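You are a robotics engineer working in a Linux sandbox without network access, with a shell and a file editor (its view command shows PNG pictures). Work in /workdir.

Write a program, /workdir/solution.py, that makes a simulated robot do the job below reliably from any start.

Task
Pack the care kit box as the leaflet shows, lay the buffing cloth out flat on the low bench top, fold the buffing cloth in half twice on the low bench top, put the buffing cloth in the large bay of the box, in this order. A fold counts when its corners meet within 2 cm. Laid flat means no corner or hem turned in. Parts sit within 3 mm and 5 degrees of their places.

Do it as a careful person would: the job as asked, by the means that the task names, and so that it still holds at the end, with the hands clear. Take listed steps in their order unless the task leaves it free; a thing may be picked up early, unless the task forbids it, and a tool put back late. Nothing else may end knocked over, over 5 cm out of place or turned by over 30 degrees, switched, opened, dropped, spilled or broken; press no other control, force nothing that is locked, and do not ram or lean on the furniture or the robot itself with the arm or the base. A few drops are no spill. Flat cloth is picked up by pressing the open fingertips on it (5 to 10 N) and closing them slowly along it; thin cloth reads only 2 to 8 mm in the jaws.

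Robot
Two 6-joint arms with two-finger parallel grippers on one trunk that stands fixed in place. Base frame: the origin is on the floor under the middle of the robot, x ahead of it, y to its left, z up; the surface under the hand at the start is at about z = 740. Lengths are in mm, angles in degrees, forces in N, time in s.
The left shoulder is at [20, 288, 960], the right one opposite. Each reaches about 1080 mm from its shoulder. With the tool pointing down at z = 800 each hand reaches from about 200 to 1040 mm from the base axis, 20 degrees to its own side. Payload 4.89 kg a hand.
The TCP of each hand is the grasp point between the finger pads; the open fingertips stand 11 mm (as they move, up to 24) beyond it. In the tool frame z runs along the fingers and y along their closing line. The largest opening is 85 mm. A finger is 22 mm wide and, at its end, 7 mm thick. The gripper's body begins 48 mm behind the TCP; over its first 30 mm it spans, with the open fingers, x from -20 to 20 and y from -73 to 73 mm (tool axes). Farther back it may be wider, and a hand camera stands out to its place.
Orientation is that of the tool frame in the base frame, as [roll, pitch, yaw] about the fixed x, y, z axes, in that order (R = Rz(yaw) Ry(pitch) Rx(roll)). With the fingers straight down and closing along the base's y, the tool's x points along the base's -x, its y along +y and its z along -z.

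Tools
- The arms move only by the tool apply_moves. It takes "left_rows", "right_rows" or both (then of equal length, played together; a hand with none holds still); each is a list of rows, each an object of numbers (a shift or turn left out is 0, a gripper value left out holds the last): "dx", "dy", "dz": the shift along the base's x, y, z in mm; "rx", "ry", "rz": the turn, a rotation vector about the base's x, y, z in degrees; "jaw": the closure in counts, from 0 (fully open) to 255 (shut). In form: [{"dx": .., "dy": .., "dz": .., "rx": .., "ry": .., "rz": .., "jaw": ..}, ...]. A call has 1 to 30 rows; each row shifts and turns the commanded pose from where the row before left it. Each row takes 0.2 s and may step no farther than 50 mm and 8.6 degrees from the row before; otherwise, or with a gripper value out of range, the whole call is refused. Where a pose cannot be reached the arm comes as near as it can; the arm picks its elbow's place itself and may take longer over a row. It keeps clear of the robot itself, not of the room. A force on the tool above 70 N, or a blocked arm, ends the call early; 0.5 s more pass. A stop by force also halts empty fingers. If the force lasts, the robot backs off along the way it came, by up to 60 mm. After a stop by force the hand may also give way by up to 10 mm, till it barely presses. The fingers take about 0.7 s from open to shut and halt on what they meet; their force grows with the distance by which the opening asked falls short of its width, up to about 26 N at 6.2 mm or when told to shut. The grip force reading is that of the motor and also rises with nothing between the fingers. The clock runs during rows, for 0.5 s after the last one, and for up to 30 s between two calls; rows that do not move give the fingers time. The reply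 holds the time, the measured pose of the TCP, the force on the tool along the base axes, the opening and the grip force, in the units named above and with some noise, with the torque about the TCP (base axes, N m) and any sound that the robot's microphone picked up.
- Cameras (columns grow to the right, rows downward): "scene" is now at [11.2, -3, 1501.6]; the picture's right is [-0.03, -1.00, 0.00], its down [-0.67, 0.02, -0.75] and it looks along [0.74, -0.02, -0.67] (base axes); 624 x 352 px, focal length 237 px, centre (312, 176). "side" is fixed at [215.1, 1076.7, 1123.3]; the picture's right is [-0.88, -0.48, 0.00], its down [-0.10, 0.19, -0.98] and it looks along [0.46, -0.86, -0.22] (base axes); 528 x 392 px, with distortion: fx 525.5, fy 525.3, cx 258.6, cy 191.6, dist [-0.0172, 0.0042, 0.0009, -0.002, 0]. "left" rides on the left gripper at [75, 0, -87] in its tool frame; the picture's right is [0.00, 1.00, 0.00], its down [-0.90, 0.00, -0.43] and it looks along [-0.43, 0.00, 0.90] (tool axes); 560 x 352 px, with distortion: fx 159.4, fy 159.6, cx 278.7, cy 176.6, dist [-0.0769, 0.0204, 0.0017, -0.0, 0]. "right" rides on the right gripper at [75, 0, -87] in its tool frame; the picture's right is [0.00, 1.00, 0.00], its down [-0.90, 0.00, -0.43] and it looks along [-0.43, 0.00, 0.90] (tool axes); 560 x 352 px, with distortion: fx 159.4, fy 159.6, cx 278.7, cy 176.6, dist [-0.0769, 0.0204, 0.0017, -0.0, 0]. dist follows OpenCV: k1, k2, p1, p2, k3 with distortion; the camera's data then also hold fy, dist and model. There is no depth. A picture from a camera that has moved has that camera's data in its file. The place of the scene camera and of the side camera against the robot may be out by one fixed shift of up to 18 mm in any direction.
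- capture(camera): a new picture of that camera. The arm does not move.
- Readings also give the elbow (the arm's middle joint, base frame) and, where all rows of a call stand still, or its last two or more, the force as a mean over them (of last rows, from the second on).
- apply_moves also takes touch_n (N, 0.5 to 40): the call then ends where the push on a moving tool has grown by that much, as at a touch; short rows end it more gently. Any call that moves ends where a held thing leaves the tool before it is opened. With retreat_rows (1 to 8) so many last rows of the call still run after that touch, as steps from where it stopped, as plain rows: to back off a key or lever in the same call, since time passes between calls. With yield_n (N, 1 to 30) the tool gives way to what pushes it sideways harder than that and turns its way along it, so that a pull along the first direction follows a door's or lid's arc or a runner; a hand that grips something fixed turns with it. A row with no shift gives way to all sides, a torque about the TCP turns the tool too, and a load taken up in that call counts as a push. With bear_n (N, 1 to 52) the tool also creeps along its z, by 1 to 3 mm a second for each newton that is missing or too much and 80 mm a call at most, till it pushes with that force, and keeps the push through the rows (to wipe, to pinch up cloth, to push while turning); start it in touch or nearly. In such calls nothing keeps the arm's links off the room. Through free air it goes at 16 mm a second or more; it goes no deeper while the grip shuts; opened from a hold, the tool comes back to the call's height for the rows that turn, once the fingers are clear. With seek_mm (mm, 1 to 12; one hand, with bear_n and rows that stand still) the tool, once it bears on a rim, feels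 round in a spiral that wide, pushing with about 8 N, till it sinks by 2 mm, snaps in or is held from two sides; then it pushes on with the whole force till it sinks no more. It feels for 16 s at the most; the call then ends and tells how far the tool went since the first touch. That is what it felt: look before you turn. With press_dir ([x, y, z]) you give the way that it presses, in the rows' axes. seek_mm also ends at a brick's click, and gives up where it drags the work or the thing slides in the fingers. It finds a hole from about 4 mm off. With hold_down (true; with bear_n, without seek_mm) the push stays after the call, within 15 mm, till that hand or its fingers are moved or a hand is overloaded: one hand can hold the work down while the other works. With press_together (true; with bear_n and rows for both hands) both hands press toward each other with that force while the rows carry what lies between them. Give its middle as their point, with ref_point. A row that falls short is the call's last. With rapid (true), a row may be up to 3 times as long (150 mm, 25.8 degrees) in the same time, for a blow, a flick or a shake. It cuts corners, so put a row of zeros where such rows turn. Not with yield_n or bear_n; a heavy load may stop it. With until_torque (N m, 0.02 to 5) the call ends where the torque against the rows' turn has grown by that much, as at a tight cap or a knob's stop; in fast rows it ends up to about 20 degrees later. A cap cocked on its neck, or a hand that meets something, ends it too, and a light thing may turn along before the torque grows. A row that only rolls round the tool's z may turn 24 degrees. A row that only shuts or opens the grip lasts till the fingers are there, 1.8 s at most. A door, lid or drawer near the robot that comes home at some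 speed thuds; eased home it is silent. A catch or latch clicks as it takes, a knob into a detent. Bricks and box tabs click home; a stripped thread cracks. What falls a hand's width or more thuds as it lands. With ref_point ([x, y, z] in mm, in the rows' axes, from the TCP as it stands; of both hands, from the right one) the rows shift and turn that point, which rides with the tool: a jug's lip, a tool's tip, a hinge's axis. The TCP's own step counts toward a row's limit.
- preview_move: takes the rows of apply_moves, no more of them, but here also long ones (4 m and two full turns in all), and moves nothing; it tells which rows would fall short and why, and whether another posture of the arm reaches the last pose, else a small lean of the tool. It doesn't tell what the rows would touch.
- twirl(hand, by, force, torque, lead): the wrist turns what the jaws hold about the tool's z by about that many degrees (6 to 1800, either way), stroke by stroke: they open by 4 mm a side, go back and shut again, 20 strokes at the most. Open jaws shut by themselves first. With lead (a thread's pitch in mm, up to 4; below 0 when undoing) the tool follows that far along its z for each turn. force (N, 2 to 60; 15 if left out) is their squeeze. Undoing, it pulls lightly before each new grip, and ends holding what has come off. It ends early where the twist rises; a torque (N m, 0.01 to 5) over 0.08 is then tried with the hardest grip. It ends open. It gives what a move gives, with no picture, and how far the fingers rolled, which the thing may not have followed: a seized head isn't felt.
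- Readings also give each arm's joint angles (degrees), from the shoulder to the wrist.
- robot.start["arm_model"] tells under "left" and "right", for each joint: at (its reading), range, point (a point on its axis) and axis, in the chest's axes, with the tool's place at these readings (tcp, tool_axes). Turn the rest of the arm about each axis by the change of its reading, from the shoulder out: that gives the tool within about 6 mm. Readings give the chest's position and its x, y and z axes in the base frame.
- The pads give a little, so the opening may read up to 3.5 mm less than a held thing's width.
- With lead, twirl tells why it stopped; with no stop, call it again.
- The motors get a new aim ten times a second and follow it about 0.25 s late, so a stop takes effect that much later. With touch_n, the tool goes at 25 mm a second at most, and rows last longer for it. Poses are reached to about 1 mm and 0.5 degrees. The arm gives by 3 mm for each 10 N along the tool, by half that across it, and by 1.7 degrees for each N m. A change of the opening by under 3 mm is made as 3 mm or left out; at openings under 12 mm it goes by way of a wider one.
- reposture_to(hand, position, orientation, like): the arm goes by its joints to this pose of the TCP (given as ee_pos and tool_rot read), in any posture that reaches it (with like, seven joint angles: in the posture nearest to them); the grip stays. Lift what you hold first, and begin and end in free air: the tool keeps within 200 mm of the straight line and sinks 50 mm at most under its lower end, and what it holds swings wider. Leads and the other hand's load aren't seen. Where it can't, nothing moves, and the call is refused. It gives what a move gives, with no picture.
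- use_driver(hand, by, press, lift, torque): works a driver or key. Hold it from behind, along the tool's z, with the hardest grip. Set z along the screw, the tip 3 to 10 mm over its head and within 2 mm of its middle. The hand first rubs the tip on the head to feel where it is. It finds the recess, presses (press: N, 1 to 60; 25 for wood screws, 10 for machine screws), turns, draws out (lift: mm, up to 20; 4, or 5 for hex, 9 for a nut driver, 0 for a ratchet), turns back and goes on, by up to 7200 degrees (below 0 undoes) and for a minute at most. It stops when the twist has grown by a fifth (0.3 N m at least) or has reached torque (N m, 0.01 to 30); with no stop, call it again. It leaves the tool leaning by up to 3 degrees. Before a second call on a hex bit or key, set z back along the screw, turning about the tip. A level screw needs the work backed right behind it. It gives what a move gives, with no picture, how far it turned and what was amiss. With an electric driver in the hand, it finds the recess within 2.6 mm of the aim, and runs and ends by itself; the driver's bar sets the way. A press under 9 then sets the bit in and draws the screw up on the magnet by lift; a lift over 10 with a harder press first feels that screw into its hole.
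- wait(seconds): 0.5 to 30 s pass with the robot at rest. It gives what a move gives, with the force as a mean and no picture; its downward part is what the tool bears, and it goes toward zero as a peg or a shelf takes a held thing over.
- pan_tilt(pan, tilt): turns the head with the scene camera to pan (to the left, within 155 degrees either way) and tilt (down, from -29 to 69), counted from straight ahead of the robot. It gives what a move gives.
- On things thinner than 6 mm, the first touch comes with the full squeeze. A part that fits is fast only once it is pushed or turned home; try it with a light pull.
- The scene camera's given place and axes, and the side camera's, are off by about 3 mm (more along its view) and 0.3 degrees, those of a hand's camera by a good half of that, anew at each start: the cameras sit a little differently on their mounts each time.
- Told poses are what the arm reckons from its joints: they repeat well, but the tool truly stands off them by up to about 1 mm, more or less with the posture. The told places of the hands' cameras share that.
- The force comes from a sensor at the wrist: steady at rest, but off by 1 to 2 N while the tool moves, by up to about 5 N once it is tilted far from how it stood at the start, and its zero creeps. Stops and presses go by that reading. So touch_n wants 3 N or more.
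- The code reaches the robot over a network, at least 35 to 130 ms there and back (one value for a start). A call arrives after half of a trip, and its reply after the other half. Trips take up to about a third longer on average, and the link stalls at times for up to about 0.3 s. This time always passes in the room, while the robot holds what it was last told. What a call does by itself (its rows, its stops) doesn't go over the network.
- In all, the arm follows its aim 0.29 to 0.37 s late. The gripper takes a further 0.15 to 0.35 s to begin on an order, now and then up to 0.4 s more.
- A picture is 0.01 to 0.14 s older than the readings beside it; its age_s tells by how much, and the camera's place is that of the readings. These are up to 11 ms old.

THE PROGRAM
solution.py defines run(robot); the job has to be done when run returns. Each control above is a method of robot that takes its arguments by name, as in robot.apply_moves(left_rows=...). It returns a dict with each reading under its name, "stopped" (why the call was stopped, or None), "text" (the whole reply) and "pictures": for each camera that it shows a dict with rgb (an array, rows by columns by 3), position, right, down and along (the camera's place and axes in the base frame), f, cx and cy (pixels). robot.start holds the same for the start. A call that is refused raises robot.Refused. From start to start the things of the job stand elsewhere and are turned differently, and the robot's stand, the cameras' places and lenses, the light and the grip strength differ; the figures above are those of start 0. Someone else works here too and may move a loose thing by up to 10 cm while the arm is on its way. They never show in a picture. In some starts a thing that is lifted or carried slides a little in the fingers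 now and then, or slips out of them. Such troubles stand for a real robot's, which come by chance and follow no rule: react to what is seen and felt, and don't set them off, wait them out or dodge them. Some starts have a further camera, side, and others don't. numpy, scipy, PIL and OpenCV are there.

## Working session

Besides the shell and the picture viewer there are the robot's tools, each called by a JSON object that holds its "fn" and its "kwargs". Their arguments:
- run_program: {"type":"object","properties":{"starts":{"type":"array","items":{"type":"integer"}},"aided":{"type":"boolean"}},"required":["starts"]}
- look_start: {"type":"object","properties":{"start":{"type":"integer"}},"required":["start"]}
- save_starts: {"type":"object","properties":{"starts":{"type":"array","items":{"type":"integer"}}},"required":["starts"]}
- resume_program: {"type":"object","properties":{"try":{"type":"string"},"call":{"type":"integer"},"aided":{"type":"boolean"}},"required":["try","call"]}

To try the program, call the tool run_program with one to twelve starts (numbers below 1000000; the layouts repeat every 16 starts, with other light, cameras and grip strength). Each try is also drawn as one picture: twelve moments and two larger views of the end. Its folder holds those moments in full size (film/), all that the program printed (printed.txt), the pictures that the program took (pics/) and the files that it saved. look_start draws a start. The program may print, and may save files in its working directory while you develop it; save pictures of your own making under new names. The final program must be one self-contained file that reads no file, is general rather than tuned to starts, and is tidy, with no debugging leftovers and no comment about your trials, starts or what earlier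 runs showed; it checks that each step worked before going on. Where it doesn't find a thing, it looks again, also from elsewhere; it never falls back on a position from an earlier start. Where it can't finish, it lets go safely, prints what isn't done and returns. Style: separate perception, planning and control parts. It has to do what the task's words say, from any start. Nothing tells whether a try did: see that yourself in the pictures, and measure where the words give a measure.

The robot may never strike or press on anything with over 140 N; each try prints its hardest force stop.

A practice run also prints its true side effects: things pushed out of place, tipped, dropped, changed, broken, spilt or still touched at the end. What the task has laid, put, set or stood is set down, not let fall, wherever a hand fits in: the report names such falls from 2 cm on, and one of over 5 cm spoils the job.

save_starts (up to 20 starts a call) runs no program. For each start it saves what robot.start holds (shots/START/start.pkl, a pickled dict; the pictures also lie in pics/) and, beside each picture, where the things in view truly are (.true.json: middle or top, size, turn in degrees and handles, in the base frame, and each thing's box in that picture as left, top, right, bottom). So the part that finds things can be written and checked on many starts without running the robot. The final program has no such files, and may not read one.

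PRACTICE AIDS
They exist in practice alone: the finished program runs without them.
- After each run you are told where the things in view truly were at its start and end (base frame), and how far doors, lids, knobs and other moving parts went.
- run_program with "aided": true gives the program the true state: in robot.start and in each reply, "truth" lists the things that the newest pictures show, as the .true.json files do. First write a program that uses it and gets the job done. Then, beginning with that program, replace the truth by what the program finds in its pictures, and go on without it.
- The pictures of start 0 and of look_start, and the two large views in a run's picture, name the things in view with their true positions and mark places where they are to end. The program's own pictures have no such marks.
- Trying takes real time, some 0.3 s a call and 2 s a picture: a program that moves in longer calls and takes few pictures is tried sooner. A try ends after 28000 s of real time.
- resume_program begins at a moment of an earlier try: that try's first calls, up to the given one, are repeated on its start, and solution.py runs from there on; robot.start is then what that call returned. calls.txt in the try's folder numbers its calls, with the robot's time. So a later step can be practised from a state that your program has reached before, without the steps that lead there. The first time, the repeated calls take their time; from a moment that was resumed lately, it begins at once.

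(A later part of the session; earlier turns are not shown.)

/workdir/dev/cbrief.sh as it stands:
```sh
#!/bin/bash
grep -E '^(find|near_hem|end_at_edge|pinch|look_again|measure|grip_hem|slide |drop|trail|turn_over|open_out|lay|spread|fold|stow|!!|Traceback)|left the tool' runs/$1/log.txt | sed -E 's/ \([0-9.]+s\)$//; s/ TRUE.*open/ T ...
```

```bash
cd /workdir; for s in 1 2 10 15; do echo "== $s"; dev/cbrief.sh 039_start$s 125 | grep -vE '^(slide|trail|fold_over|lay|end_at)' | awk '!/^look_again/ || /None/'; done; python3 dev/cshow.py a 8 039_start1 039_start2 039_start10 039_start15
```

```text
== 1
find open 0.22 uneven 104.1 [923 -154] 74 f0.4 | [687 -256] -161 f1.0 | [821 -304] -123 f1.2 | [954 -223] -11 f1.4 T 0.22
near_hem None
pinch right [923 -154] 74 f0.4 yaw -106 lean 0 o2.0/40 T 0.23
pinch left [804 -45] -15 f9.0 yaw -15 lean 0 o1.6/40 T 0.31
open_out t=164
find open 0.75 uneven 37.8 [732 105] 119 f0.2 | [655 -135] -152 f0.6 | [919 -230] -56 f1.5 T 0.74
near_hem L [732 105] 119 f0.2 R [655 -135] -152 f0.6
grip_hem o2.4/40 o1.6/40
turn_over t=220
find open 0.90 uneven 17.4 [926 -186] -46 f0.3 | [635 -188] -135 f0.5 | [635 67] 139 f0.6 | [936 75] 42 f1.1 T 0.89
near_hem L [635 67] 139 f0.6 R [635 -188] -135 f0.5
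grip_hem o2.0/40 o1.6/40
turn_over t=274
find open 0.91 uneven 16.3 [929 -180] -45 f0.1 | [932 75] 39 f0.3 | [632 81] 136 f0.3 | [635 -178] -133 f0.4 T 0.88
near_hem L [632 81] 136 f0.3 R [635 -178] -133 f0.4
grip_hem o2.0/39 o1.6/40
turn_over t=328
find open 0.92 uneven 15.1 [635 74] 136 f0.2 | [635 -188] -134 f0.2 | [927 -188] -47 f0.3 | [937 76] 41 f0.8 T 0.92
near_hem L [635 74] 136 f0.2 R [635 -188] -134 f0.2
grip_hem o2.0/40 o1.6/40
turn_over t=382
!! spread FAILED the cloth is not laid out flat (None)
drop 
find open 0.92 uneven 15.5 [929 -184] -46 f0.2 | [932 72] 39 f0.3 | [631 80] 137 f0.4 | [635 -182] -133 f0.4 T 0.90
== 2
find open 0.25 uneven 83.6 [922 -98] 78 f0.2 | [829 -256] -130 f0.5 | [727 -140] 116 f0.5 | [699 -202] -158 f3.1 T 0.26
near_hem None
pinch right [922 -98] 78 f0.2 yaw -102 lean 0 o1.9/30 T 0.24
pinch left [831 5] 6 f9.0 yaw -16 lean 0 o1.6/31 T 0.40
open_out t=161
find open 0.58 uneven 60.9 [689 -86] -174 f0.5 | [824 100] 111 f0.8 | [931 69] 35 f1.1 T 0.57
near_hem L [824 100] 111 f0.8 R [689 -86] -174 f0.5
grip_hem o1.6/31 o1.9/31
turn_over t=219
find open 0.89 uneven 22.1 [623 63] 139 f0.2 | [927 -172] -40 f0.4 | [913 71] 48 f0.6 | [636 -202] -130 f0.6 T 0.87
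near_hem L [623 63] 139 f0.2 R [636 -202] -130 f0.6
grip_hem o2.4/30 o1.6/31
turn_over t=273
find open 0.91 uneven 16.0 [928 -186] -44 f0.3 | [929 72] 41 f0.4 | [629 73] 138 f0.4 | [636 -182] -135 f0.5 T 0.91
near_hem L [629 73] 138 f0.4 R [636 -182] -135 f0.5
grip_hem o2.4/31 o1.9/31
turn_over t=330
find open 0.92 uneven 16.1 [633 71] 136 f0.2 | [633 -191] -134 f0.2 | [927 -186] -44 f0.3 | [930 77] 48 f0.9 T 0.89
near_hem L [633 71] 136 f0.2 R [633 -191] -134 f0.2
grip_hem o2.4/31 o1.6/31
turn_over t=385
!! spread FAILED the cloth is not laid out flat (None)
drop 
find open 0.92 uneven 15.2 [629 75] 136 f0.3 | [926 -187] -47 f0.3 | [928 74] 41 f0.3 | [634 -183] -135 f0.5 T 0.91
== 10
find open 0.18 uneven 101.0 [948 -107] 78 f1.1 | [724 -226] -166 f1.3 | [851 -267] -101 f2.2 | [750 -155] 116 f3.2 T 0.19
near_hem None
pinch right [948 -107] 78 f1.1 yaw -102 lean 10 o1.9/42 T 0.17
pinch left [737 26] 31 f9.0 yaw 9 lean 0 o1.9/42 T 0.31
open_out t=162
find open 0.55 uneven 129.0 [848 121] 115 f0.5 | [747 -146] -154 f0.6 | [935 -224] -36 f0.7 | [939 88] 36 f0.9 T 0.53
near_hem L [848 121] 115 f0.5 R [747 -146] -154 f0.6
grip_hem o1.5/43 o1.5/43
turn_over t=220
find open 1.00 uneven 4.7 [634 80] 137 f0.3 | [926 89] 47 f0.3 | [924 -197] -45 f0.5 | [636 -212] -126 f0.6 T 0.98
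near_hem L [634 80] 137 f0.3 R [636 -212] -126 f0.6
spread FLAT t=230
grip_hem o1.5/43 o8.0/43
measure [811.3 -46.7 744.5] yaw -1.94 tilt 0.0 size [142.2 291.0] GAPS [6 14 282 285 285 289] T 0.50
grip_hem o1.9/43 o1.9/43
measure [814.5 -49.9 744.5] yaw 5.23 tilt 0.0 size [143.9 146.2] GAPS [4 8 9 13 16 18] T 0.26
grip_hem o10.3/43
stow t=369 GAPS [11 44 134 135 175 177] T 0.30
== 15
find open 0.27 uneven 129.8 [1026 -62] 70 f0.2 | [782 -145] -177 f1.4 | [826 -106] 106 f2.3 | [898 -210] -136 f2.5 T 0.28
near_hem None
pinch right [1026 -62] 70 f0.2 yaw -132 lean 30 o1.9/45 T 0.28
pinch left [902 0] 34 f9.0 yaw -11 lean 10 o2.5/5 T 0.27
open_out t=175
find open 0.52 uneven 76.6 [762 -98] -169 f0.5 | [975 99] 30 f1.1 | [934 118] 99 f1.2 | [953 -272] -84 f2.1 T 0.51
near_hem L [934 118] 99 f1.2 R [762 -98] -169 f0.5
pinch right [762 -98] -169 f0.5 yaw 11 lean 0 o1.6/45 T 0.47
pinch left [894 -161] -45 f9.0 yaw -45 lean 20 o2.5/6 T 0.25
open_out t=251
find open 0.40 uneven 123.5 [983 -216] -57 f0.8 | [974 14] 25 f1.0 | [939 24] 103 f1.9 | [715 -111] -165 f2.4 T 0.42
near_hem None
pinch right [939 24] 103 f1.9 yaw -122 lean 30 o4.0/11 T 0.40
pinch left [869 -141] -37 f9.0 yaw -37 lean 10 o1.6/45 T 0.19
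open_out t=335
find open 0.28 uneven 102.3 [899 32] 125 f0.7 | [978 24] 47 f1.0 | [830 -33] 152 f3.0 | [963 -227] -72 f3.0 T 0.28
near_hem None
pinch right [899 32] 125 f0.7 yaw 170 lean 10 o1.6/45 T 0.27
pinch left [910 -36] 23 f0.7 yaw -22 lean 10 o2.5/7 T 0.37
open_out t=428
find open 0.44 uneven 69.3 [757 -69] 177 f0.4 | [952 83] 49 f0.9 | [955 -268] -50 f2.2 T 0.44
near_hem L [952 83] 49 f0.9 R [757 -69] 177 f0.4
pinch right [757 -69] 177 f0.4 yaw -3 lean 0 o3.1/9 T 0.39
pinch left [886 -88] 29 f0.9 yaw -16 lean 20 o2.5/45 T 0.18
open_out t=504
!! spread FAILED the cloth is not laid out flat (None)
drop 
find open 0.43 uneven 67.5 [963 -182] -40 f0.9 | [914 46] 115 f1.6 | [730 -186] -155 f1.8 | [969 28] 31 f2.2 T 0.44
```

View /tmp/a.png

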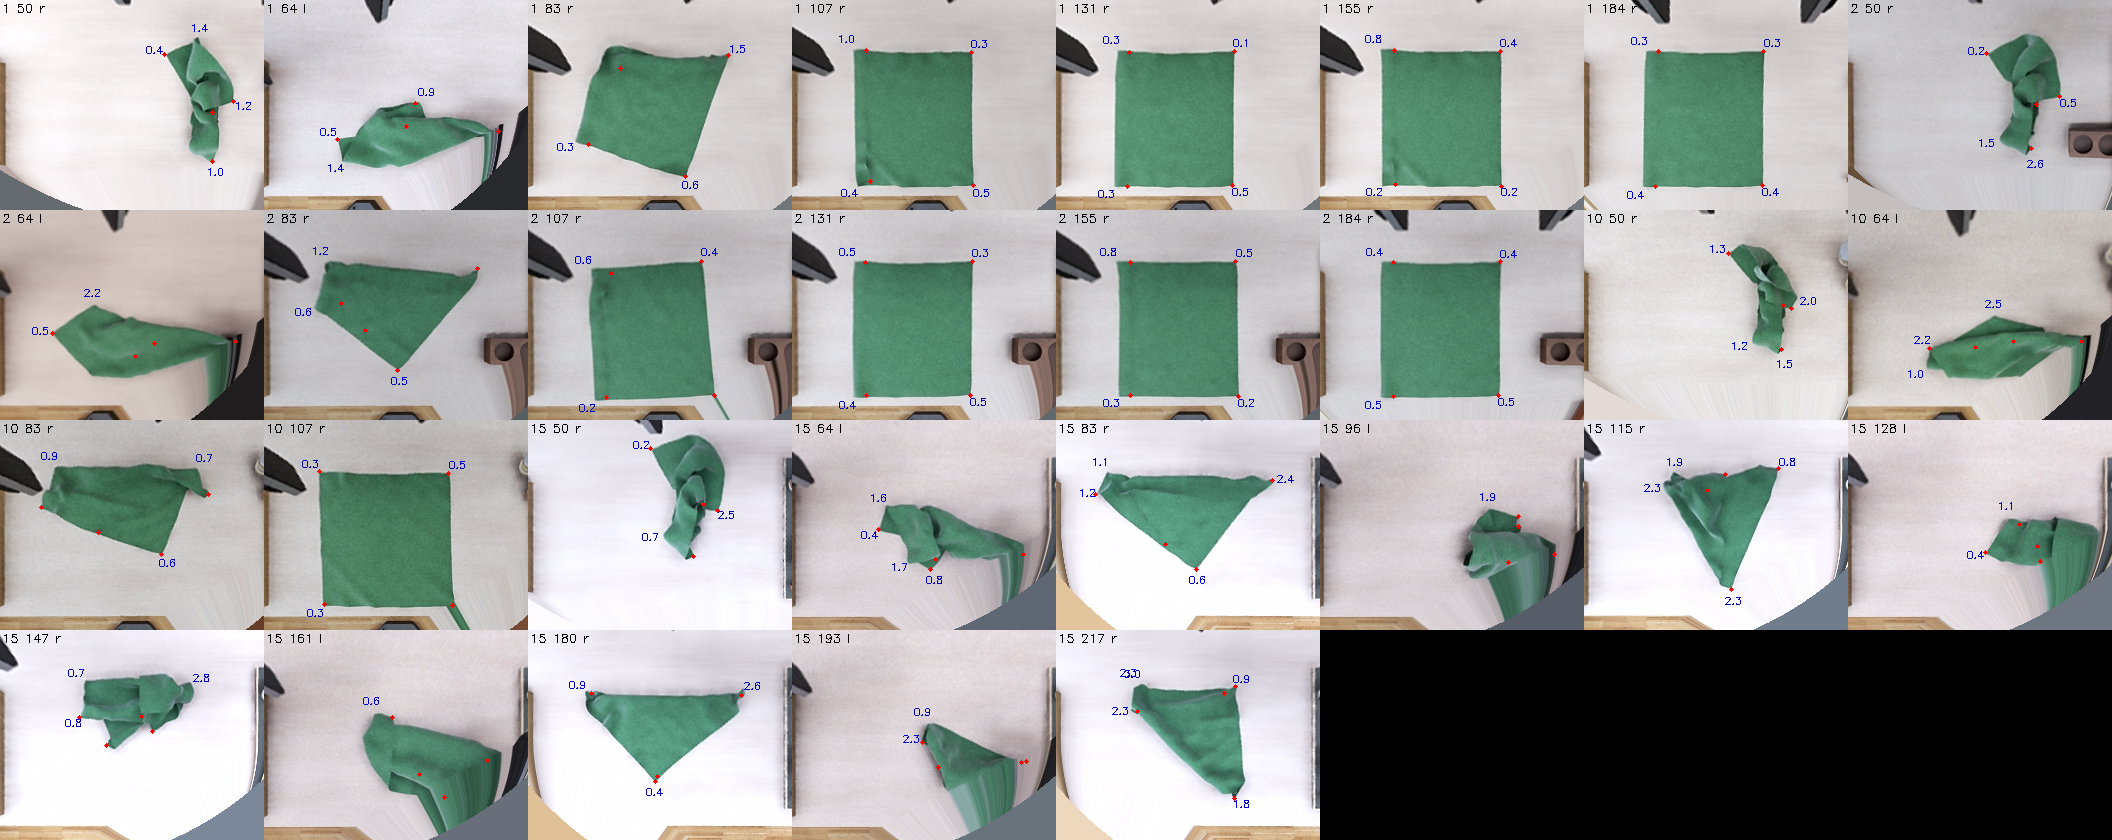

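```bash
cd /workdir; ls dev; wc -l dev/p*.py
```

```text
base0.py
brief.sh
build.sh
c1.py
c2.py
c3.py
cbrief.sh
cshow.py
e1.py
e10.py
e11.py
e12.py
e13.py
e14.py
e15.py
e16.py
e17.py
e18.py
e19.py
e2.py
e20.py
e21.py
e3.py
e4.py
e5.py
e6.py
e7.py
e8.py
e9.py
last.sh
lib.py
m1.py
mock.py
mont.py
p00_head.py
p05_shapes.py
p10_view.py
p12_find.py
p14_fit.py
p16_cloth.py
p20_scene.py
p30_kin.py
p32_plan.py
p34_cloth_plan.py
p40_ctl.py
p42_eyes.py
p44_pack.py
p46_cloth.py
p90_run.py
sub.py
t_find.py
t_plan.py
top.py
truth.py
v_drape.py
x_clog.py
x_cloth.py
x_cloth2.py
x_dbg.py
x_util.py
   110 dev/p00_head.py
   161 dev/p05_shapes.py
    90 dev/p10_view.py
   199 dev/p12_find.py
    88 dev/p14_fit.py
   149 dev/p16_cloth.py
   134 dev/p20_scene.py
    51 dev/p30_kin.py
   247 dev/p32_plan.py
   144 dev/p34_cloth_plan.py
   138 dev/p40_ctl.py
   105 dev/p42_eyes.py
   233 dev/p44_pack.py
   311 dev/p46_cloth.py
    33 dev/p90_run.py
  2193 total
```

```bash
cd /workdir; cat dev/p34_cloth_plan.py dev/p46_cloth.py
```

```text
# ======================================================================================
# Planning: the cloth
# ======================================================================================
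SIDES = {"left": 1, "right": -1}
CLOTH_Y = -55.0         # the middle of the stretch of bench on which the cloth is worked
PINCH_OPENING = 40.0
OVERHANG = 21.0         # how far a hem is drawn over the front edge to be gripped
HEM_PITCH = 18.0        # the fingers point down by this much when they take it
FOLD_SPRING = 8.0       # a hem that is let go falls this much farther than it stood in the fingers


def tips_down(p, yaw, lean=None):
    """The tool pose that has the shut fingertips at p."""
    return tool_down(p, yaw, lean).backed(fingertip(0))


def tips_reaching(arm, p, yaw):
    """Like tips_down, leaning outward as far as the arm needs to."""
    outward = unit(at_height(p - arm.base, 0))
    for lean in range(0, 70, 5):
        tool = tips_down(p, yaw, lean * outward)
        if arm.reaches(tool, tool.shifted(12 * outward)):
            return tool
    raise Failed("the cloth is out of reach")


def hem_tool(p, pitch, yaw, camera_side, toe=0.0):
    """The tool pose with the fingertips at p, pointing along yaw and pitched down, one finger above the other.
    Toe swings the hand out to the camera's side, to make room for the other one."""
    z = heading(yaw) * math.cos(math.radians(pitch)) - Z * math.sin(math.radians(pitch))
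    R = frame_from(z, np.cross(z, camera_side * heading(yaw + 90)))
    return Pose(np.asarray(p, float), R @ turn(-toe * Y)).backed(fingertip(0))


def reachable_hem_tool(arm, p, pitch, camera_side, toe=0.0):
    """Like hem_tool, pointing ahead and pitched less if the arm needs that."""
    tools = [hem_tool(p, pitch - less, 0, camera_side, toe) for less in (0, 4, 8, 12, 16, 24)]
    return next((tool for tool in tools if arm.reaches(tool.shifted(5 * X))), tools[0])


def toe_for(places):
    """The toe that hands need which work at these two places."""
    return float(np.clip((160 - norm(np.subtract(*places))) / 4.5, 0, 15))


@dataclass
class Pinch:
    tool: Pose          # with the open fingertips on the cloth
    yaw: float
    out: float          # bearing of the corner's diagonal

    def yaw_for(self, out):
        """The tool's yaw with which the pinched corner points this way."""
        return self.yaw + wrap(out - self.out)


def plan_pinch(arm, corner, later):
    """The best way to pinch a corner that is later to point along this bearing; None if it is out of reach."""
    out, options = bearing(corner.out), []
    hems = [heading(out + 135), heading(out - 135)]
    for skew, flip, lean in itertools.product((0, 22, -22, 45, -45), (0, 180), (0, 10, 20, 30)):
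        along = heading(out + skew)
        p = at_height(corner.p + sum((13 + 13 * abs(np.cross(along, hem)[2])) * hem for hem in hems), CLOTH_Z)
        yaw = wrap(out + skew + flip)
        pinch = Pinch(tool_down(p, yaw, lean * along * np.sign(along @ (p - arm.base))).backed(fingertip(PINCH_OPENING)), yaw, out)
        then = wrap(pinch.yaw_for(later))
        inward = max(0, math.sin(math.radians(then)) * np.sign(arm.base[1]))       # the camera toward the other hand
        options.append((abs(skew) / 45 + lean / 12 + (then / 90) ** 2 + 2 * inward, pinch))
    for _, pinch in sorted(options, key=lambda option: option[0]):
        if arm.reaches(pinch.tool, pinch.tool.raised(-10), pinch.tool.raised(70)):
            return pinch
    return None


def tip_of(points, direction):
    """The farthest of an outline's points in a direction, taken for a corner."""
    p = points[np.argmax(points @ direction)]
    return Corner(p, unit(p - points[np.linalg.norm(points - p, axis=1) < 45].mean(axis=0)), 9.0)


def first_hold(sight):
    """The place of the cloth that most likely is a true corner. Of cloth that has been laid, the nearest one hung lowest."""
    nearest, laid = sight.outline.points[:, 0].min(), sight.openness() > 0.33
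    corners = [corner for corner in sight.corners if corner.flaw < 2]
    return min(corners, key=lambda c: c.flaw + laid * (c.p[0] - nearest) / 40, default=tip_of(sight.outline.points, -X))


def second_hold(outline, held):
    """Where to take cloth that trails from a held corner: at a neighbouring corner if one shows, else where the
    hem comes out of the far fold, so that the greater part hangs on one side."""
    points = outline.points[outline.sure]
    reach = np.linalg.norm((points - held)[:, :2], axis=1)
    axis = unit(at_height(points[reach.argmax()] - held, 0))
    for corner in outline.corners():
        if corner.flaw < 1.3 and np.cross(corner.p - held, axis)[2] > 25 and 200 < norm(corner.p - held) < 300:
            return corner
    return tip_of(points[reach > min(205, reach.max() - 30)], heading(bearing(axis) - 68))


def near_hem(sight):
    """The ends ({hand: Corner}) of the best stretch of hem that runs from a true corner and faces the robot; or None."""
    options = []
    for corner, (hand, other) in itertools.product([c for c in sight.corners if c.flaw < 1.6], (HANDS, HANDS[::-1])):
        p = sight.outline.edge_end(corner, SIDES[hand])
        end = next((c for c in sight.corners if norm(c.p - p) < 28), Corner(p, unit(p - corner.p), 9.0))
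        ends = {hand: corner, other: end}
        along = ends["left"].p - ends["right"].p
        askew = abs(wrap(bearing(along) - 90))
        if norm(along) > 190 and askew < 65:
            options.append((corner.flaw + min(end.flaw, 3) / 2 + askew / 40 + (CLOTH_SIDE - norm(along)) / 60, ends))
    return min(options, key=lambda option: option[0])[1] if options else None


def hem_inset(corner):
    """From the end of a hem to the middle of the fingers that take it."""
    return 17.0 if corner.flaw < 2 else 38.0


def slide_paths(arms, start, goal, presses, front):
    """Tool poses that slide the cloth from one level pose to another. Presses are {hand: (point in that frame, yaw)}."""
    count = 1 + int(norm(turn_of(goal.R @ start.R.T)) / 15)
    paths = {hand: [] for hand in presses}
    for share in np.linspace(0, 1, count + 1):
        frame = start.toward(goal, share)
        nearest = min(frame.to_world(point)[0] for point, _ in presses.values())
        frame = frame.shifted(max(front + 22 - nearest, 0) * (0 < share < 1) * X)
        for hand, (point, yaw) in presses.items():
            paths[hand].append(tips_reaching(arms[hand], at_height(frame.to_world(point), CLOTH_Z), yaw + bearing(frame.R[:, 0])))
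    return paths


def sheet_frame(corners):
    """The pose of a rectangle's middle, its x from the edge of the first and last corner across it; and its size."""
    across, along = corners[1] + corners[2] - corners[0] - corners[3], corners[2] + corners[3] - corners[0] - corners[1]
    return level_pose(corners.mean(axis=0), bearing(across + np.cross(along, Z))), vec(norm(across), norm(along)) / 2


def landings(tips, corners, targets):
    """Where the fingertips that hold a hem end, so that its corners fall on the targets. All are by hand."""
    ends = {hand: targets[hand] + (tips[hand] - corners[hand]) * (-1, 1, 0) - FOLD_SPRING * X for hand in HANDS}
    middle, along = (ends["left"] + ends["right"]) / 2, unit(ends["left"] - ends["right"])
    return {hand: middle + SIDES[hand] * along * (norm(tips["left"] - tips["right"]) - 1) / 2 for hand in HANDS}


# ======================================================================================
# Control: handling the cloth
# ======================================================================================
PRESS_DOWN = [0, 0, -1]
HIGH_LOOK_Z = 1075.0


class ClothHands:
    """What the hands can do with the cloth."""

    def __init__(self, body, eyes, scene):
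        self.body, self.eyes, self.scene = body, eyes, scene

    def region(self):
        return (self.scene.front - 45, -480), (self.scene.front + 500, 330)

    def find(self, hand="right"):
        """Looks at the cloth from above till all its outline has been seen."""
        self.eyes.park("left" if hand == "right" else "right")
        near = self.scene.cloth.mean(axis=0) if len(self.scene.cloth) else vec(self.scene.front + 200, CLOTH_Y - 100, 0)
        look = lambda p, shift: self.eyes.look(hand, at_height(p + shift, HIGH_LOOK_Z), at_height(p, BENCH_Z), yaws=(0, 30, -30))
        views = [look(near, side * 70 * Y) for side in (-1, 1)]
        for elsewhere in (vec(0, -220, 0), vec(0, 220, 0), vec(160, 0, 0), vec(-100, 0, 0)):
            outline = Outline(views, self.region())
            if outline and outline.sure.all():
                break
            views.append(look(outline.points[~outline.sure].mean(axis=0) if outline else near + elsewhere, 0 * Y))
        sight = ClothSight(views, self.region())
        if not sight.outline:
            raise Failed("the cloth wasn't found")
        self.scene.cloth = at_height(sight.outline.middle, BENCH_Z)[None]
        return sight

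    def look_again(self, hand, corner, reach=25.0):
        """A corner as the hand's camera shows it from close by, or None."""
        return Outline([self.eyes.view(hand)], around(corner.p, 90), corner.p[2]).corner_near(corner, reach)

    def pinch(self, hand, corner, later):
        """Pinches up the cloth at a corner that is later to point along this bearing; returns the Pinch."""
        arm = self.body.arms[hand]
        pinch = plan_pinch(arm, corner, later)
        if pinch is None:
            raise Failed("the cloth is out of reach")
        self.eyes.travel(hand, tips_reaching(arm, at_height(corner.p, CLEAR_Z - 24), pinch.yaw), jaw=85)
        self.body.move(hand, pinch.tool.raised(65))
        outline = Outline([self.eyes.view(hand)], around(corner.p, 90))
        if not outline or outline.gaps([corner.p])[0] > 25:
            raise Failed("the cloth has moved")
        seen = outline.corner_near(corner, 25)
        if seen:
            pinch = Pinch(pinch.tool.shifted(seen.p - corner.p), pinch.yaw, pinch.out)
        self.body.move(hand, pinch.tool.raised(22), jaw=PINCH_OPENING)
        self.body.touch(hand, pinch.tool.raised(-10), 4)
        closing = [{"jaw": jaw_counts(opening)} for opening in np.linspace(PINCH_OPENING, 12, 5)[1:]]
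        self.body.send({hand: closing + [{"jaw": 255}, {}]}, bear_n=6, press_dir=PRESS_DOWN)
        self.body.move(hand, self.body.pose(hand).raised(20), step=15)
        if not self.has_cloth(hand):
            raise Failed("the cloth is not in the fingers")
        return pinch

    def tips(self, hand):
        return self.body.pose(hand).to_world(fingertip(0) * Z)

    def has_cloth(self, hand):
        return 0.15 < self.body.opening(hand) < 12 and self.body.squeeze(hand) > 1

    def carry(self, paths, step=30.0):
        """Moves hands that hold the cloth; they have to keep it."""
        self.body.go(paths, step=step)
        if not all(self.has_cloth(hand) for hand in paths):
            raise Failed("the cloth slipped from the fingers")

    def unpinch(self, hand):
        """Sets the pinched cloth on the bench and spreads its pleat by opening the fingers on it."""
        self.body.touch(hand, self.body.plumb(hand, 40), 3)
        opening = [{"jaw": jaw_counts(opening)} for opening in np.linspace(0, PINCH_OPENING, 5)[1:]]
        self.body.send({hand: opening + [{}]}, bear_n=3, press_dir=PRESS_DOWN)
        self.lift_off([hand])

    def set_hem(self, corners):
        """Lets go of a hem that is held just over the bench, and pats down its corners ({hand: point}), which keep some bend."""
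        self.body.send({hand: [{"jaw": jaw_counts(48)}, {}, {}] for hand in HANDS})
        self.body.go({hand: [self.body.pose(hand).backed(30)] for hand in HANDS}, step=15)
        toe, paths = toe_for(corners.values()) * 1.5, {hand: [] for hand in HANDS}
        for hand, (inset, z) in itertools.product(HANDS, ((22, 42), (22, 42), (21, 0), (21, 12), (8, 14), (8, 0), (8, 75))):
            tool = reachable_hem_tool(self.body.arms[hand], at_height(corners[hand] - inset * vec(1, SIDES[hand], 0), CLOTH_Z + z), 90, SIDES[hand], toe)
            paths[hand].append(tool.raised(11 * abs(tool.R[2, 0]) + 7 * abs(tool.R[2, 1]) - 0.5))
        self.body.go({hand: path[:2] for hand, path in paths.items()}, jaw=0)
        self.body.go({hand: path[2:] for hand, path in paths.items()}, step=7)

    def lift_off(self, hands):
        self.body.go({hand: [self.body.pose(hand).raised(70)] for hand in hands}, step=20)

    def slide(self, start, goal, presses, opening=0.0, force=4.0):
        """Presses the fingertips on the cloth and slides it along the bench (see slide_paths)."""
        paths = slide_paths(self.body.arms, start, goal, presses, self.scene.front)
        for hand in HANDS:
            if hand not in paths:
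                self.eyes.park(hand)
        for hand in sorted(paths, key=lambda hand: self.body.is_at(hand, PARKED[hand])):
            path = paths[hand] = [tool.backed(fingertip(opening) - fingertip(0)) for tool in paths[hand]]
            above = at_height(path[0].to_world(fingertip(opening) * Z), CLEAR_Z - 40)
            self.eyes.travel(hand, tips_reaching(self.body.arms[hand], above, presses[hand][1] + bearing(start.R[:, 0])), jaw=opening)
        self.body.go({hand: [path[0].raised(25)] for hand, path in paths.items()})
        for hand, path in paths.items():
            self.body.touch(hand, path[0].raised(-10), 3)
            path[:] = [tool.raised(self.body.aims[hand].p[2] - path[0].p[2]) for tool in path]
        self.body.follow(paths, step=14, bear_n=force, press_dir=PRESS_DOWN)
        self.lift_off(list(paths))
        self.scene.cloth = (goal @ start.inverse()).to_world(self.scene.cloth)

    def draw_to_edge(self, corners):
        """Drags the cloth by the ends of a hem till that stands out over the front edge; returns them there."""
        along = corners["left"].p - corners["right"].p
        hem, half = level_pose((corners["left"].p + corners["right"].p) / 2, bearing(along) - 90), norm(along) / 2
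        goal = level_pose((self.scene.front - OVERHANG, CLOTH_Y, CLOTH_Z), 0)
        presses = {hand: (vec(max(40, self.scene.front + 20 - c.p[0]), SIDES[hand] * (half - hem_inset(c) - 12), 0), 0.0) for hand, c in corners.items()}
        self.slide(hem, goal, presses)
        ends = {hand: Corner(goal.to_world(SIDES[hand] * half * Y), heading(180 - 45 * SIDES[hand]), c.flaw) for hand, c in corners.items()}
        return {hand: self.end_at_edge(self.eyes.view(hand), ends[hand], SIDES[hand]) for hand in HANDS}

    def end_at_edge(self, view, expected, side):
        """The end of a hem that has been drawn over the front edge."""
        outline = Outline([view], around(expected.p, 90), CLOTH_Z - 4)
        y = (outline.corner_near(expected, 25) or expected).p[1]
        hem = outline.points[np.abs(outline.points[:, 1] - y + side * hem_inset(expected)) < 8, 0]
        if not len(hem) or not 11 < self.scene.front - hem.min() < 34:
            raise Failed("the cloth's hem is not at the edge")
        return Corner(vec(hem.min(), y, CLOTH_Z), expected.out, expected.flaw)

    def grip_hem(self, places, toe=0.0, opening=45.0, z=BENCH_Z - 1):
        """Takes the hem that stands out over the front edge. Places are {hand: (y, the camera's side)}."""
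        x = self.scene.front - 1 - toe / 6
        stages = [(x - 50, 860, 60), (x - 52, 800, 45), (x - 42, z + 12, HEM_PITCH + 3)]
        self.body.go({h: [hem_tool((sx, y, sz), pitch, 0, side, toe) for sx, sz, pitch in stages] for h, (y, side) in places.items()}, jaw=opening)
        self.body.go({h: [hem_tool((x, y, z), HEM_PITCH, 0, side, toe)] for h, (y, side) in places.items()}, step=15)
        self.body.send({hand: [{"jaw": 255}, {}] for hand in places})
        if not all(self.has_cloth(hand) for hand in places):
            raise Failed("the hem is not in the fingers")
        return {hand: vec(x, y, z) for hand, (y, _) in places.items()}

    def grip_ends(self, ends):
        """Takes such a hem beside its ends ({hand: Corner}); returns the places of the fingertips, and the hands' toe."""
        places = {hand: end.p[1] - SIDES[hand] * hem_inset(end) for hand, end in ends.items()}
        toe = toe_for(places.values())
        return self.grip_hem({hand: (y, SIDES[hand]) for hand, y in places.items()}, toe), toe

    def trail(self, hand, yaw):
        """Lets the cloth hang from one hand and trails it down along the bench."""
        start, tips = bearing(-self.body.pose(hand).R[:, 0]), self.tips(hand)
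        way = lambda along, z: vec(self.scene.front + 140, CLOTH_Y - 25 + SIDES[hand] * along, z)
        stages = [(at_height(tips, max(tips[2], 860)), start), (way(30, 1130), start), (way(-120, 1140), yaw), (way(-170, 1135), yaw),
                  (way(-110, 1080), yaw), (way(170, BENCH_Z + 55), yaw), (way(195, BENCH_Z + 35), yaw)]
        self.carry({hand: [tips_reaching(self.body.arms[hand], p, yaw) for p, yaw in stages]})
        self.scene.cloth = way(0, BENCH_Z)[None]

    def drop(self):
        """Sets down what the hands hold, opens them and draws them back."""
        holding = [hand for hand in HANDS if self.has_cloth(hand)]
        for hand in HANDS:
            now = self.body.pose(hand)
            if hand not in holding[-1:]:
                self.body.set_jaw(hand, PINCH_OPENING)
                self.body.follow({hand: [now.backed(40), Pose(at_height(now.backed(40).p, max(now.p[2], CLEAR_Z)), now.R)]})
                self.body.follow({hand: [PARKED[hand]]})
            else:
                holding = [hand]
        for hand in holding:
            with contextlib.suppress(Failed):
                if self.body.pose(hand).p[2] > BENCH_Z + 75:
                    self.trail(hand, 0.0)
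            self.unpinch(hand)


class Spreader:
    """Lays the cloth out flat: hung from both hands, it is drawn onto the bench over the front edge."""
    ROUNDS = 10

    def __init__(self, hands):
        self.hands, self.body, self.eyes, self.scene = hands, hands.body, hands.eyes, hands.scene

    def spread(self):
        """Returns the near corners of the flat cloth."""
        trouble = None
        for _ in range(self.ROUNDS):
            try:
                sight = self.hands.find()
                hem = near_hem(sight)
                if hem and self.is_flat(sight):
                    return hem
                if hem and sight.openness() > 0.52:
                    self.turn_over(hem)
                else:
                    self.open_out(first_hold(sight))
            except Failed as failure:
                trouble = failure
                self.hands.drop()
        raise Failed(f"the cloth is not laid out flat ({trouble})")

    def is_flat(self, sight):
        return sight.openness() > 0.92 and sight.unevenness() < 8.5 and sight.outline.points[:, 0].min() > self.scene.front

    def open_out(self, corner):
        """Takes one corner, trails the cloth from it, takes a second hold, and lays the cloth."""
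        if plan_pinch(self.body.arms["right"], corner, -90) is None:
            start = level_pose(corner.p - 45 * corner.out, 0)
            goal = start.shifted(130 * unit(vec(self.scene.front + 100, CLOTH_Y, start.p[2]) - start.p))
            self.hands.slide(start, goal, {"right": (np.zeros(3), 0.0)})
            return
        right = self.hands.pinch("right", corner, -90)
        self.hands.trail("right", right.yaw_for(-90))
        held = self.hands.tips("right")
        middle = at_height(held + 250 * Y, BENCH_Z)
        outline = Outline([self.eyes.look("left", at_height(middle, 1040), middle, yaws=(0, 30, -30))], around(middle, 220))
        if not outline:
            raise Failed("the trailing cloth is out of sight")
        second = second_hold(outline, held)
        swing = 90 - bearing(second.p - held)
        left = self.hands.pinch("left", second, bearing(second.out) + swing)
        yaws = {"left": left.yaw + swing, "right": right.yaw_for(swing - 80)}
        self.lay(lambda hand, p, _: tips_reaching(self.body.arms[hand], p, yaws[hand]), CLOTH_Y - 25, 100, 25, stretch=80)
        for hand in HANDS:
            self.hands.unpinch(hand)

    def turn_over(self, hem):
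        """Takes the cloth by a hem and lays it anew, so that the other corners hang out and pass over the edge."""
        ends = self.hands.draw_to_edge(hem)
        tips, toe = self.hands.grip_ends(ends)
        tool_at = lambda hand, p, pitch: reachable_hem_tool(self.body.arms[hand], p, pitch, SIDES[hand], toe)
        self.hands.carry({h: [tool_at(h, tips[h] + 16 * Z, HEM_PITCH), tool_at(h, tips[h] + vec(30, 0, 60), 35)] for h in HANDS}, step=20)
        self.lay(tool_at, CLOTH_Y, norm(tips["left"] - tips["right"]) / 2, OVERHANG)
        self.hands.set_hem({h: self.hands.tips(h) + (tips[h] - ends[h].p) * (1, -1, 0) + 3 * X for h in HANDS})

    def lay(self, tool_at, y, half, depth, stretch=0.0):
        """Lets the cloth hang from both hands, which hold it depth from its hem, and draws it onto the bench."""
        front = self.scene.front
        both = lambda *stages: {h: [tool_at(h, vec(front + x, y + SIDES[h] * half, z), pitch) for x, z, pitch in stages] for h in HANDS}
        self.hands.carry(both((110, 900, 60), (60, 1045, 75)))
        if stretch:
            self.body.follow({hand: [self.body.aims[hand].shifted(SIDES[hand] * stretch * Y)] for hand in HANDS}, step=5, touch_n=3)
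            half = norm(self.hands.tips("left") - self.hands.tips("right")) / 2 - 5
        end = CLOTH_SIDE - depth + 22
        self.hands.carry(both((-30, 1040, 75), (-30, 900, 75), (70, 800, 78), (end - 50, 770, 82), (end, 750, 86)))
        self.scene.cloth = vec(front + 160, CLOTH_Y, BENCH_Z)[None]


class Folder:
    """Folds the flat cloth twice, each time by a hem that stands out over the front edge, and lays it in the box."""
    ARC = ((0, 755, HEM_PITCH), (39, 790, 30), (108, 850, 55), (152, 845, 70), (224, 772, 84))     # the fingertips' x, z and pitch

    def __init__(self, hands):
        self.hands, self.body, self.eyes, self.scene = hands, hands.body, hands.eyes, hands.scene

    def fold_over(self, ends):
        """Grips the hem beside its ends ({hand: Corner}) and lays each on the corner across from it; returns the middle between those."""
        tips, toe = self.hands.grip_ends(ends)
        tool_at = lambda hand, p, z, pitch: reachable_hem_tool(self.body.arms[hand], at_height(p, z), pitch, SIDES[hand], toe)
        self.hands.carry({h: [tool_at(h, tips[h] + x * X, z, pitch) for x, z, pitch in self.ARC] for h in HANDS}, step=20)
        targets = {}
        for hand in HANDS:
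            expected = Corner(at_height(ends[hand].p + CLOTH_SIDE * X, CLOTH_Z + 1), heading(45 * SIDES[hand]), 0.0)
            targets[hand] = (self.hands.look_again(hand, expected, 35) or expected).p
        goals = landings(tips, {hand: ends[hand].p for hand in HANDS}, targets)
        self.hands.carry({hand: [tool_at(hand, goals[hand], 751 + toe / 5, 86)] for hand in HANDS}, step=10)
        self.hands.set_hem(targets)
        return (targets["left"] + targets["right"]) / 2

    def measure(self, hand, middle, size):
        """The pose of the folded cloth, which has to be a rectangle of about this size (along x and y)."""
        self.eyes.park("left" if hand == "right" else "right")
        views = [self.eyes.look(hand, at_height(middle + side * 30 * Y, 1000), middle, yaws=(0, 15, -15)) for side in (-1, 1)]
        outline = Outline(views, around(middle, 260), CLOTH_Z + 3)
        if not outline:
            raise Failed("the folded cloth is out of sight")
        frame, seen = sheet_frame(outline.sheet())
        self.scene.cloth = frame.p[None]
        if np.abs(seen - size).max() > 14:
            raise Failed("a fold's corners don't meet")
        return frame, seen

    def fold_twice(self, hem):
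        """From the flat cloth's near hem to the pose and size of the packet, whose last fold is nearest."""
        half = CLOTH_SIDE / 2
        far = self.fold_over(self.hands.draw_to_edge(hem))
        strip, size = self.measure("right", far - half / 2 * X, (half, CLOTH_SIDE))
        goal = level_pose((self.scene.front - OVERHANG + size[1] / 2, CLOTH_Y, strip.p[2]), -90)
        self.hands.slide(strip, goal, {"right": (vec(0, -30, 0), 0.0)}, opening=85, force=5)
        ends = {hand: Corner(goal.to_world((-SIDES[hand] * size[0] / 2, -size[1] / 2, 0)), heading(180 - 45 * SIDES[hand]), 0.0) for hand in HANDS}
        self.eyes.travel("right", tips_down((self.scene.front + 25, CLOTH_Y, BENCH_Z + 85), 0))
        view = self.eyes.view("right")
        far = self.fold_over({hand: self.hands.end_at_edge(view, ends[hand], SIDES[hand]) for hand in HANDS})
        return self.measure("left", far - half / 2 * X, (half, half))

    def stow(self, packet, size):
        """Takes the packet by the middle of its last fold and lays it in the large bay, drawing it in over the rim."""
        goal = level_pose((self.scene.front - OVERHANG + size[0] / 2, 0, packet.p[2]), 0)
        self.eyes.find_box("left")
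        self.hands.slide(packet, goal, {"left": (np.zeros(3), 0.0)}, opening=85, force=5)
        tip = self.hands.grip_hem({"left": (0.0, -1)}, opening=50, z=BENCH_Z + 1)["left"]
        rise = ((0, 16, HEM_PITCH), (20, 70, 40), (60, 190, 60))
        box = self.scene.places[BOX]
        floor, yaw = box.to_world((0, LARGE_BAY_Y, BOX.half[2] - BOX.depth)), bearing(-box.R[:, 0])
        over = lambda along, z, pitch: hem_tool(floor + along * heading(yaw) + z * Z, pitch, yaw, -1)
        self.hands.carry({"left": [hem_tool(tip + vec(dx, 0, dz), pitch, 0, -1) for dx, dz, pitch in rise] + [over(190, 195, 60), over(130, 195, 60)]}, step=25)
        lay = ((135, 158, 60), (94, 135, 60), (30, 108, 60), (-10, 85, 60), (-38, 52, 65), (-55, 14, 70))
        self.hands.carry({"left": [over(*stage) for stage in lay]}, step=15)
        self.body.send({"left": [{"jaw": jaw_counts(31)}, {}, {}]})
        self.body.move("left", self.body.pose("left").backed(60), step=15)
        self.eyes.look("left", at_height(floor, 1000), floor)
```

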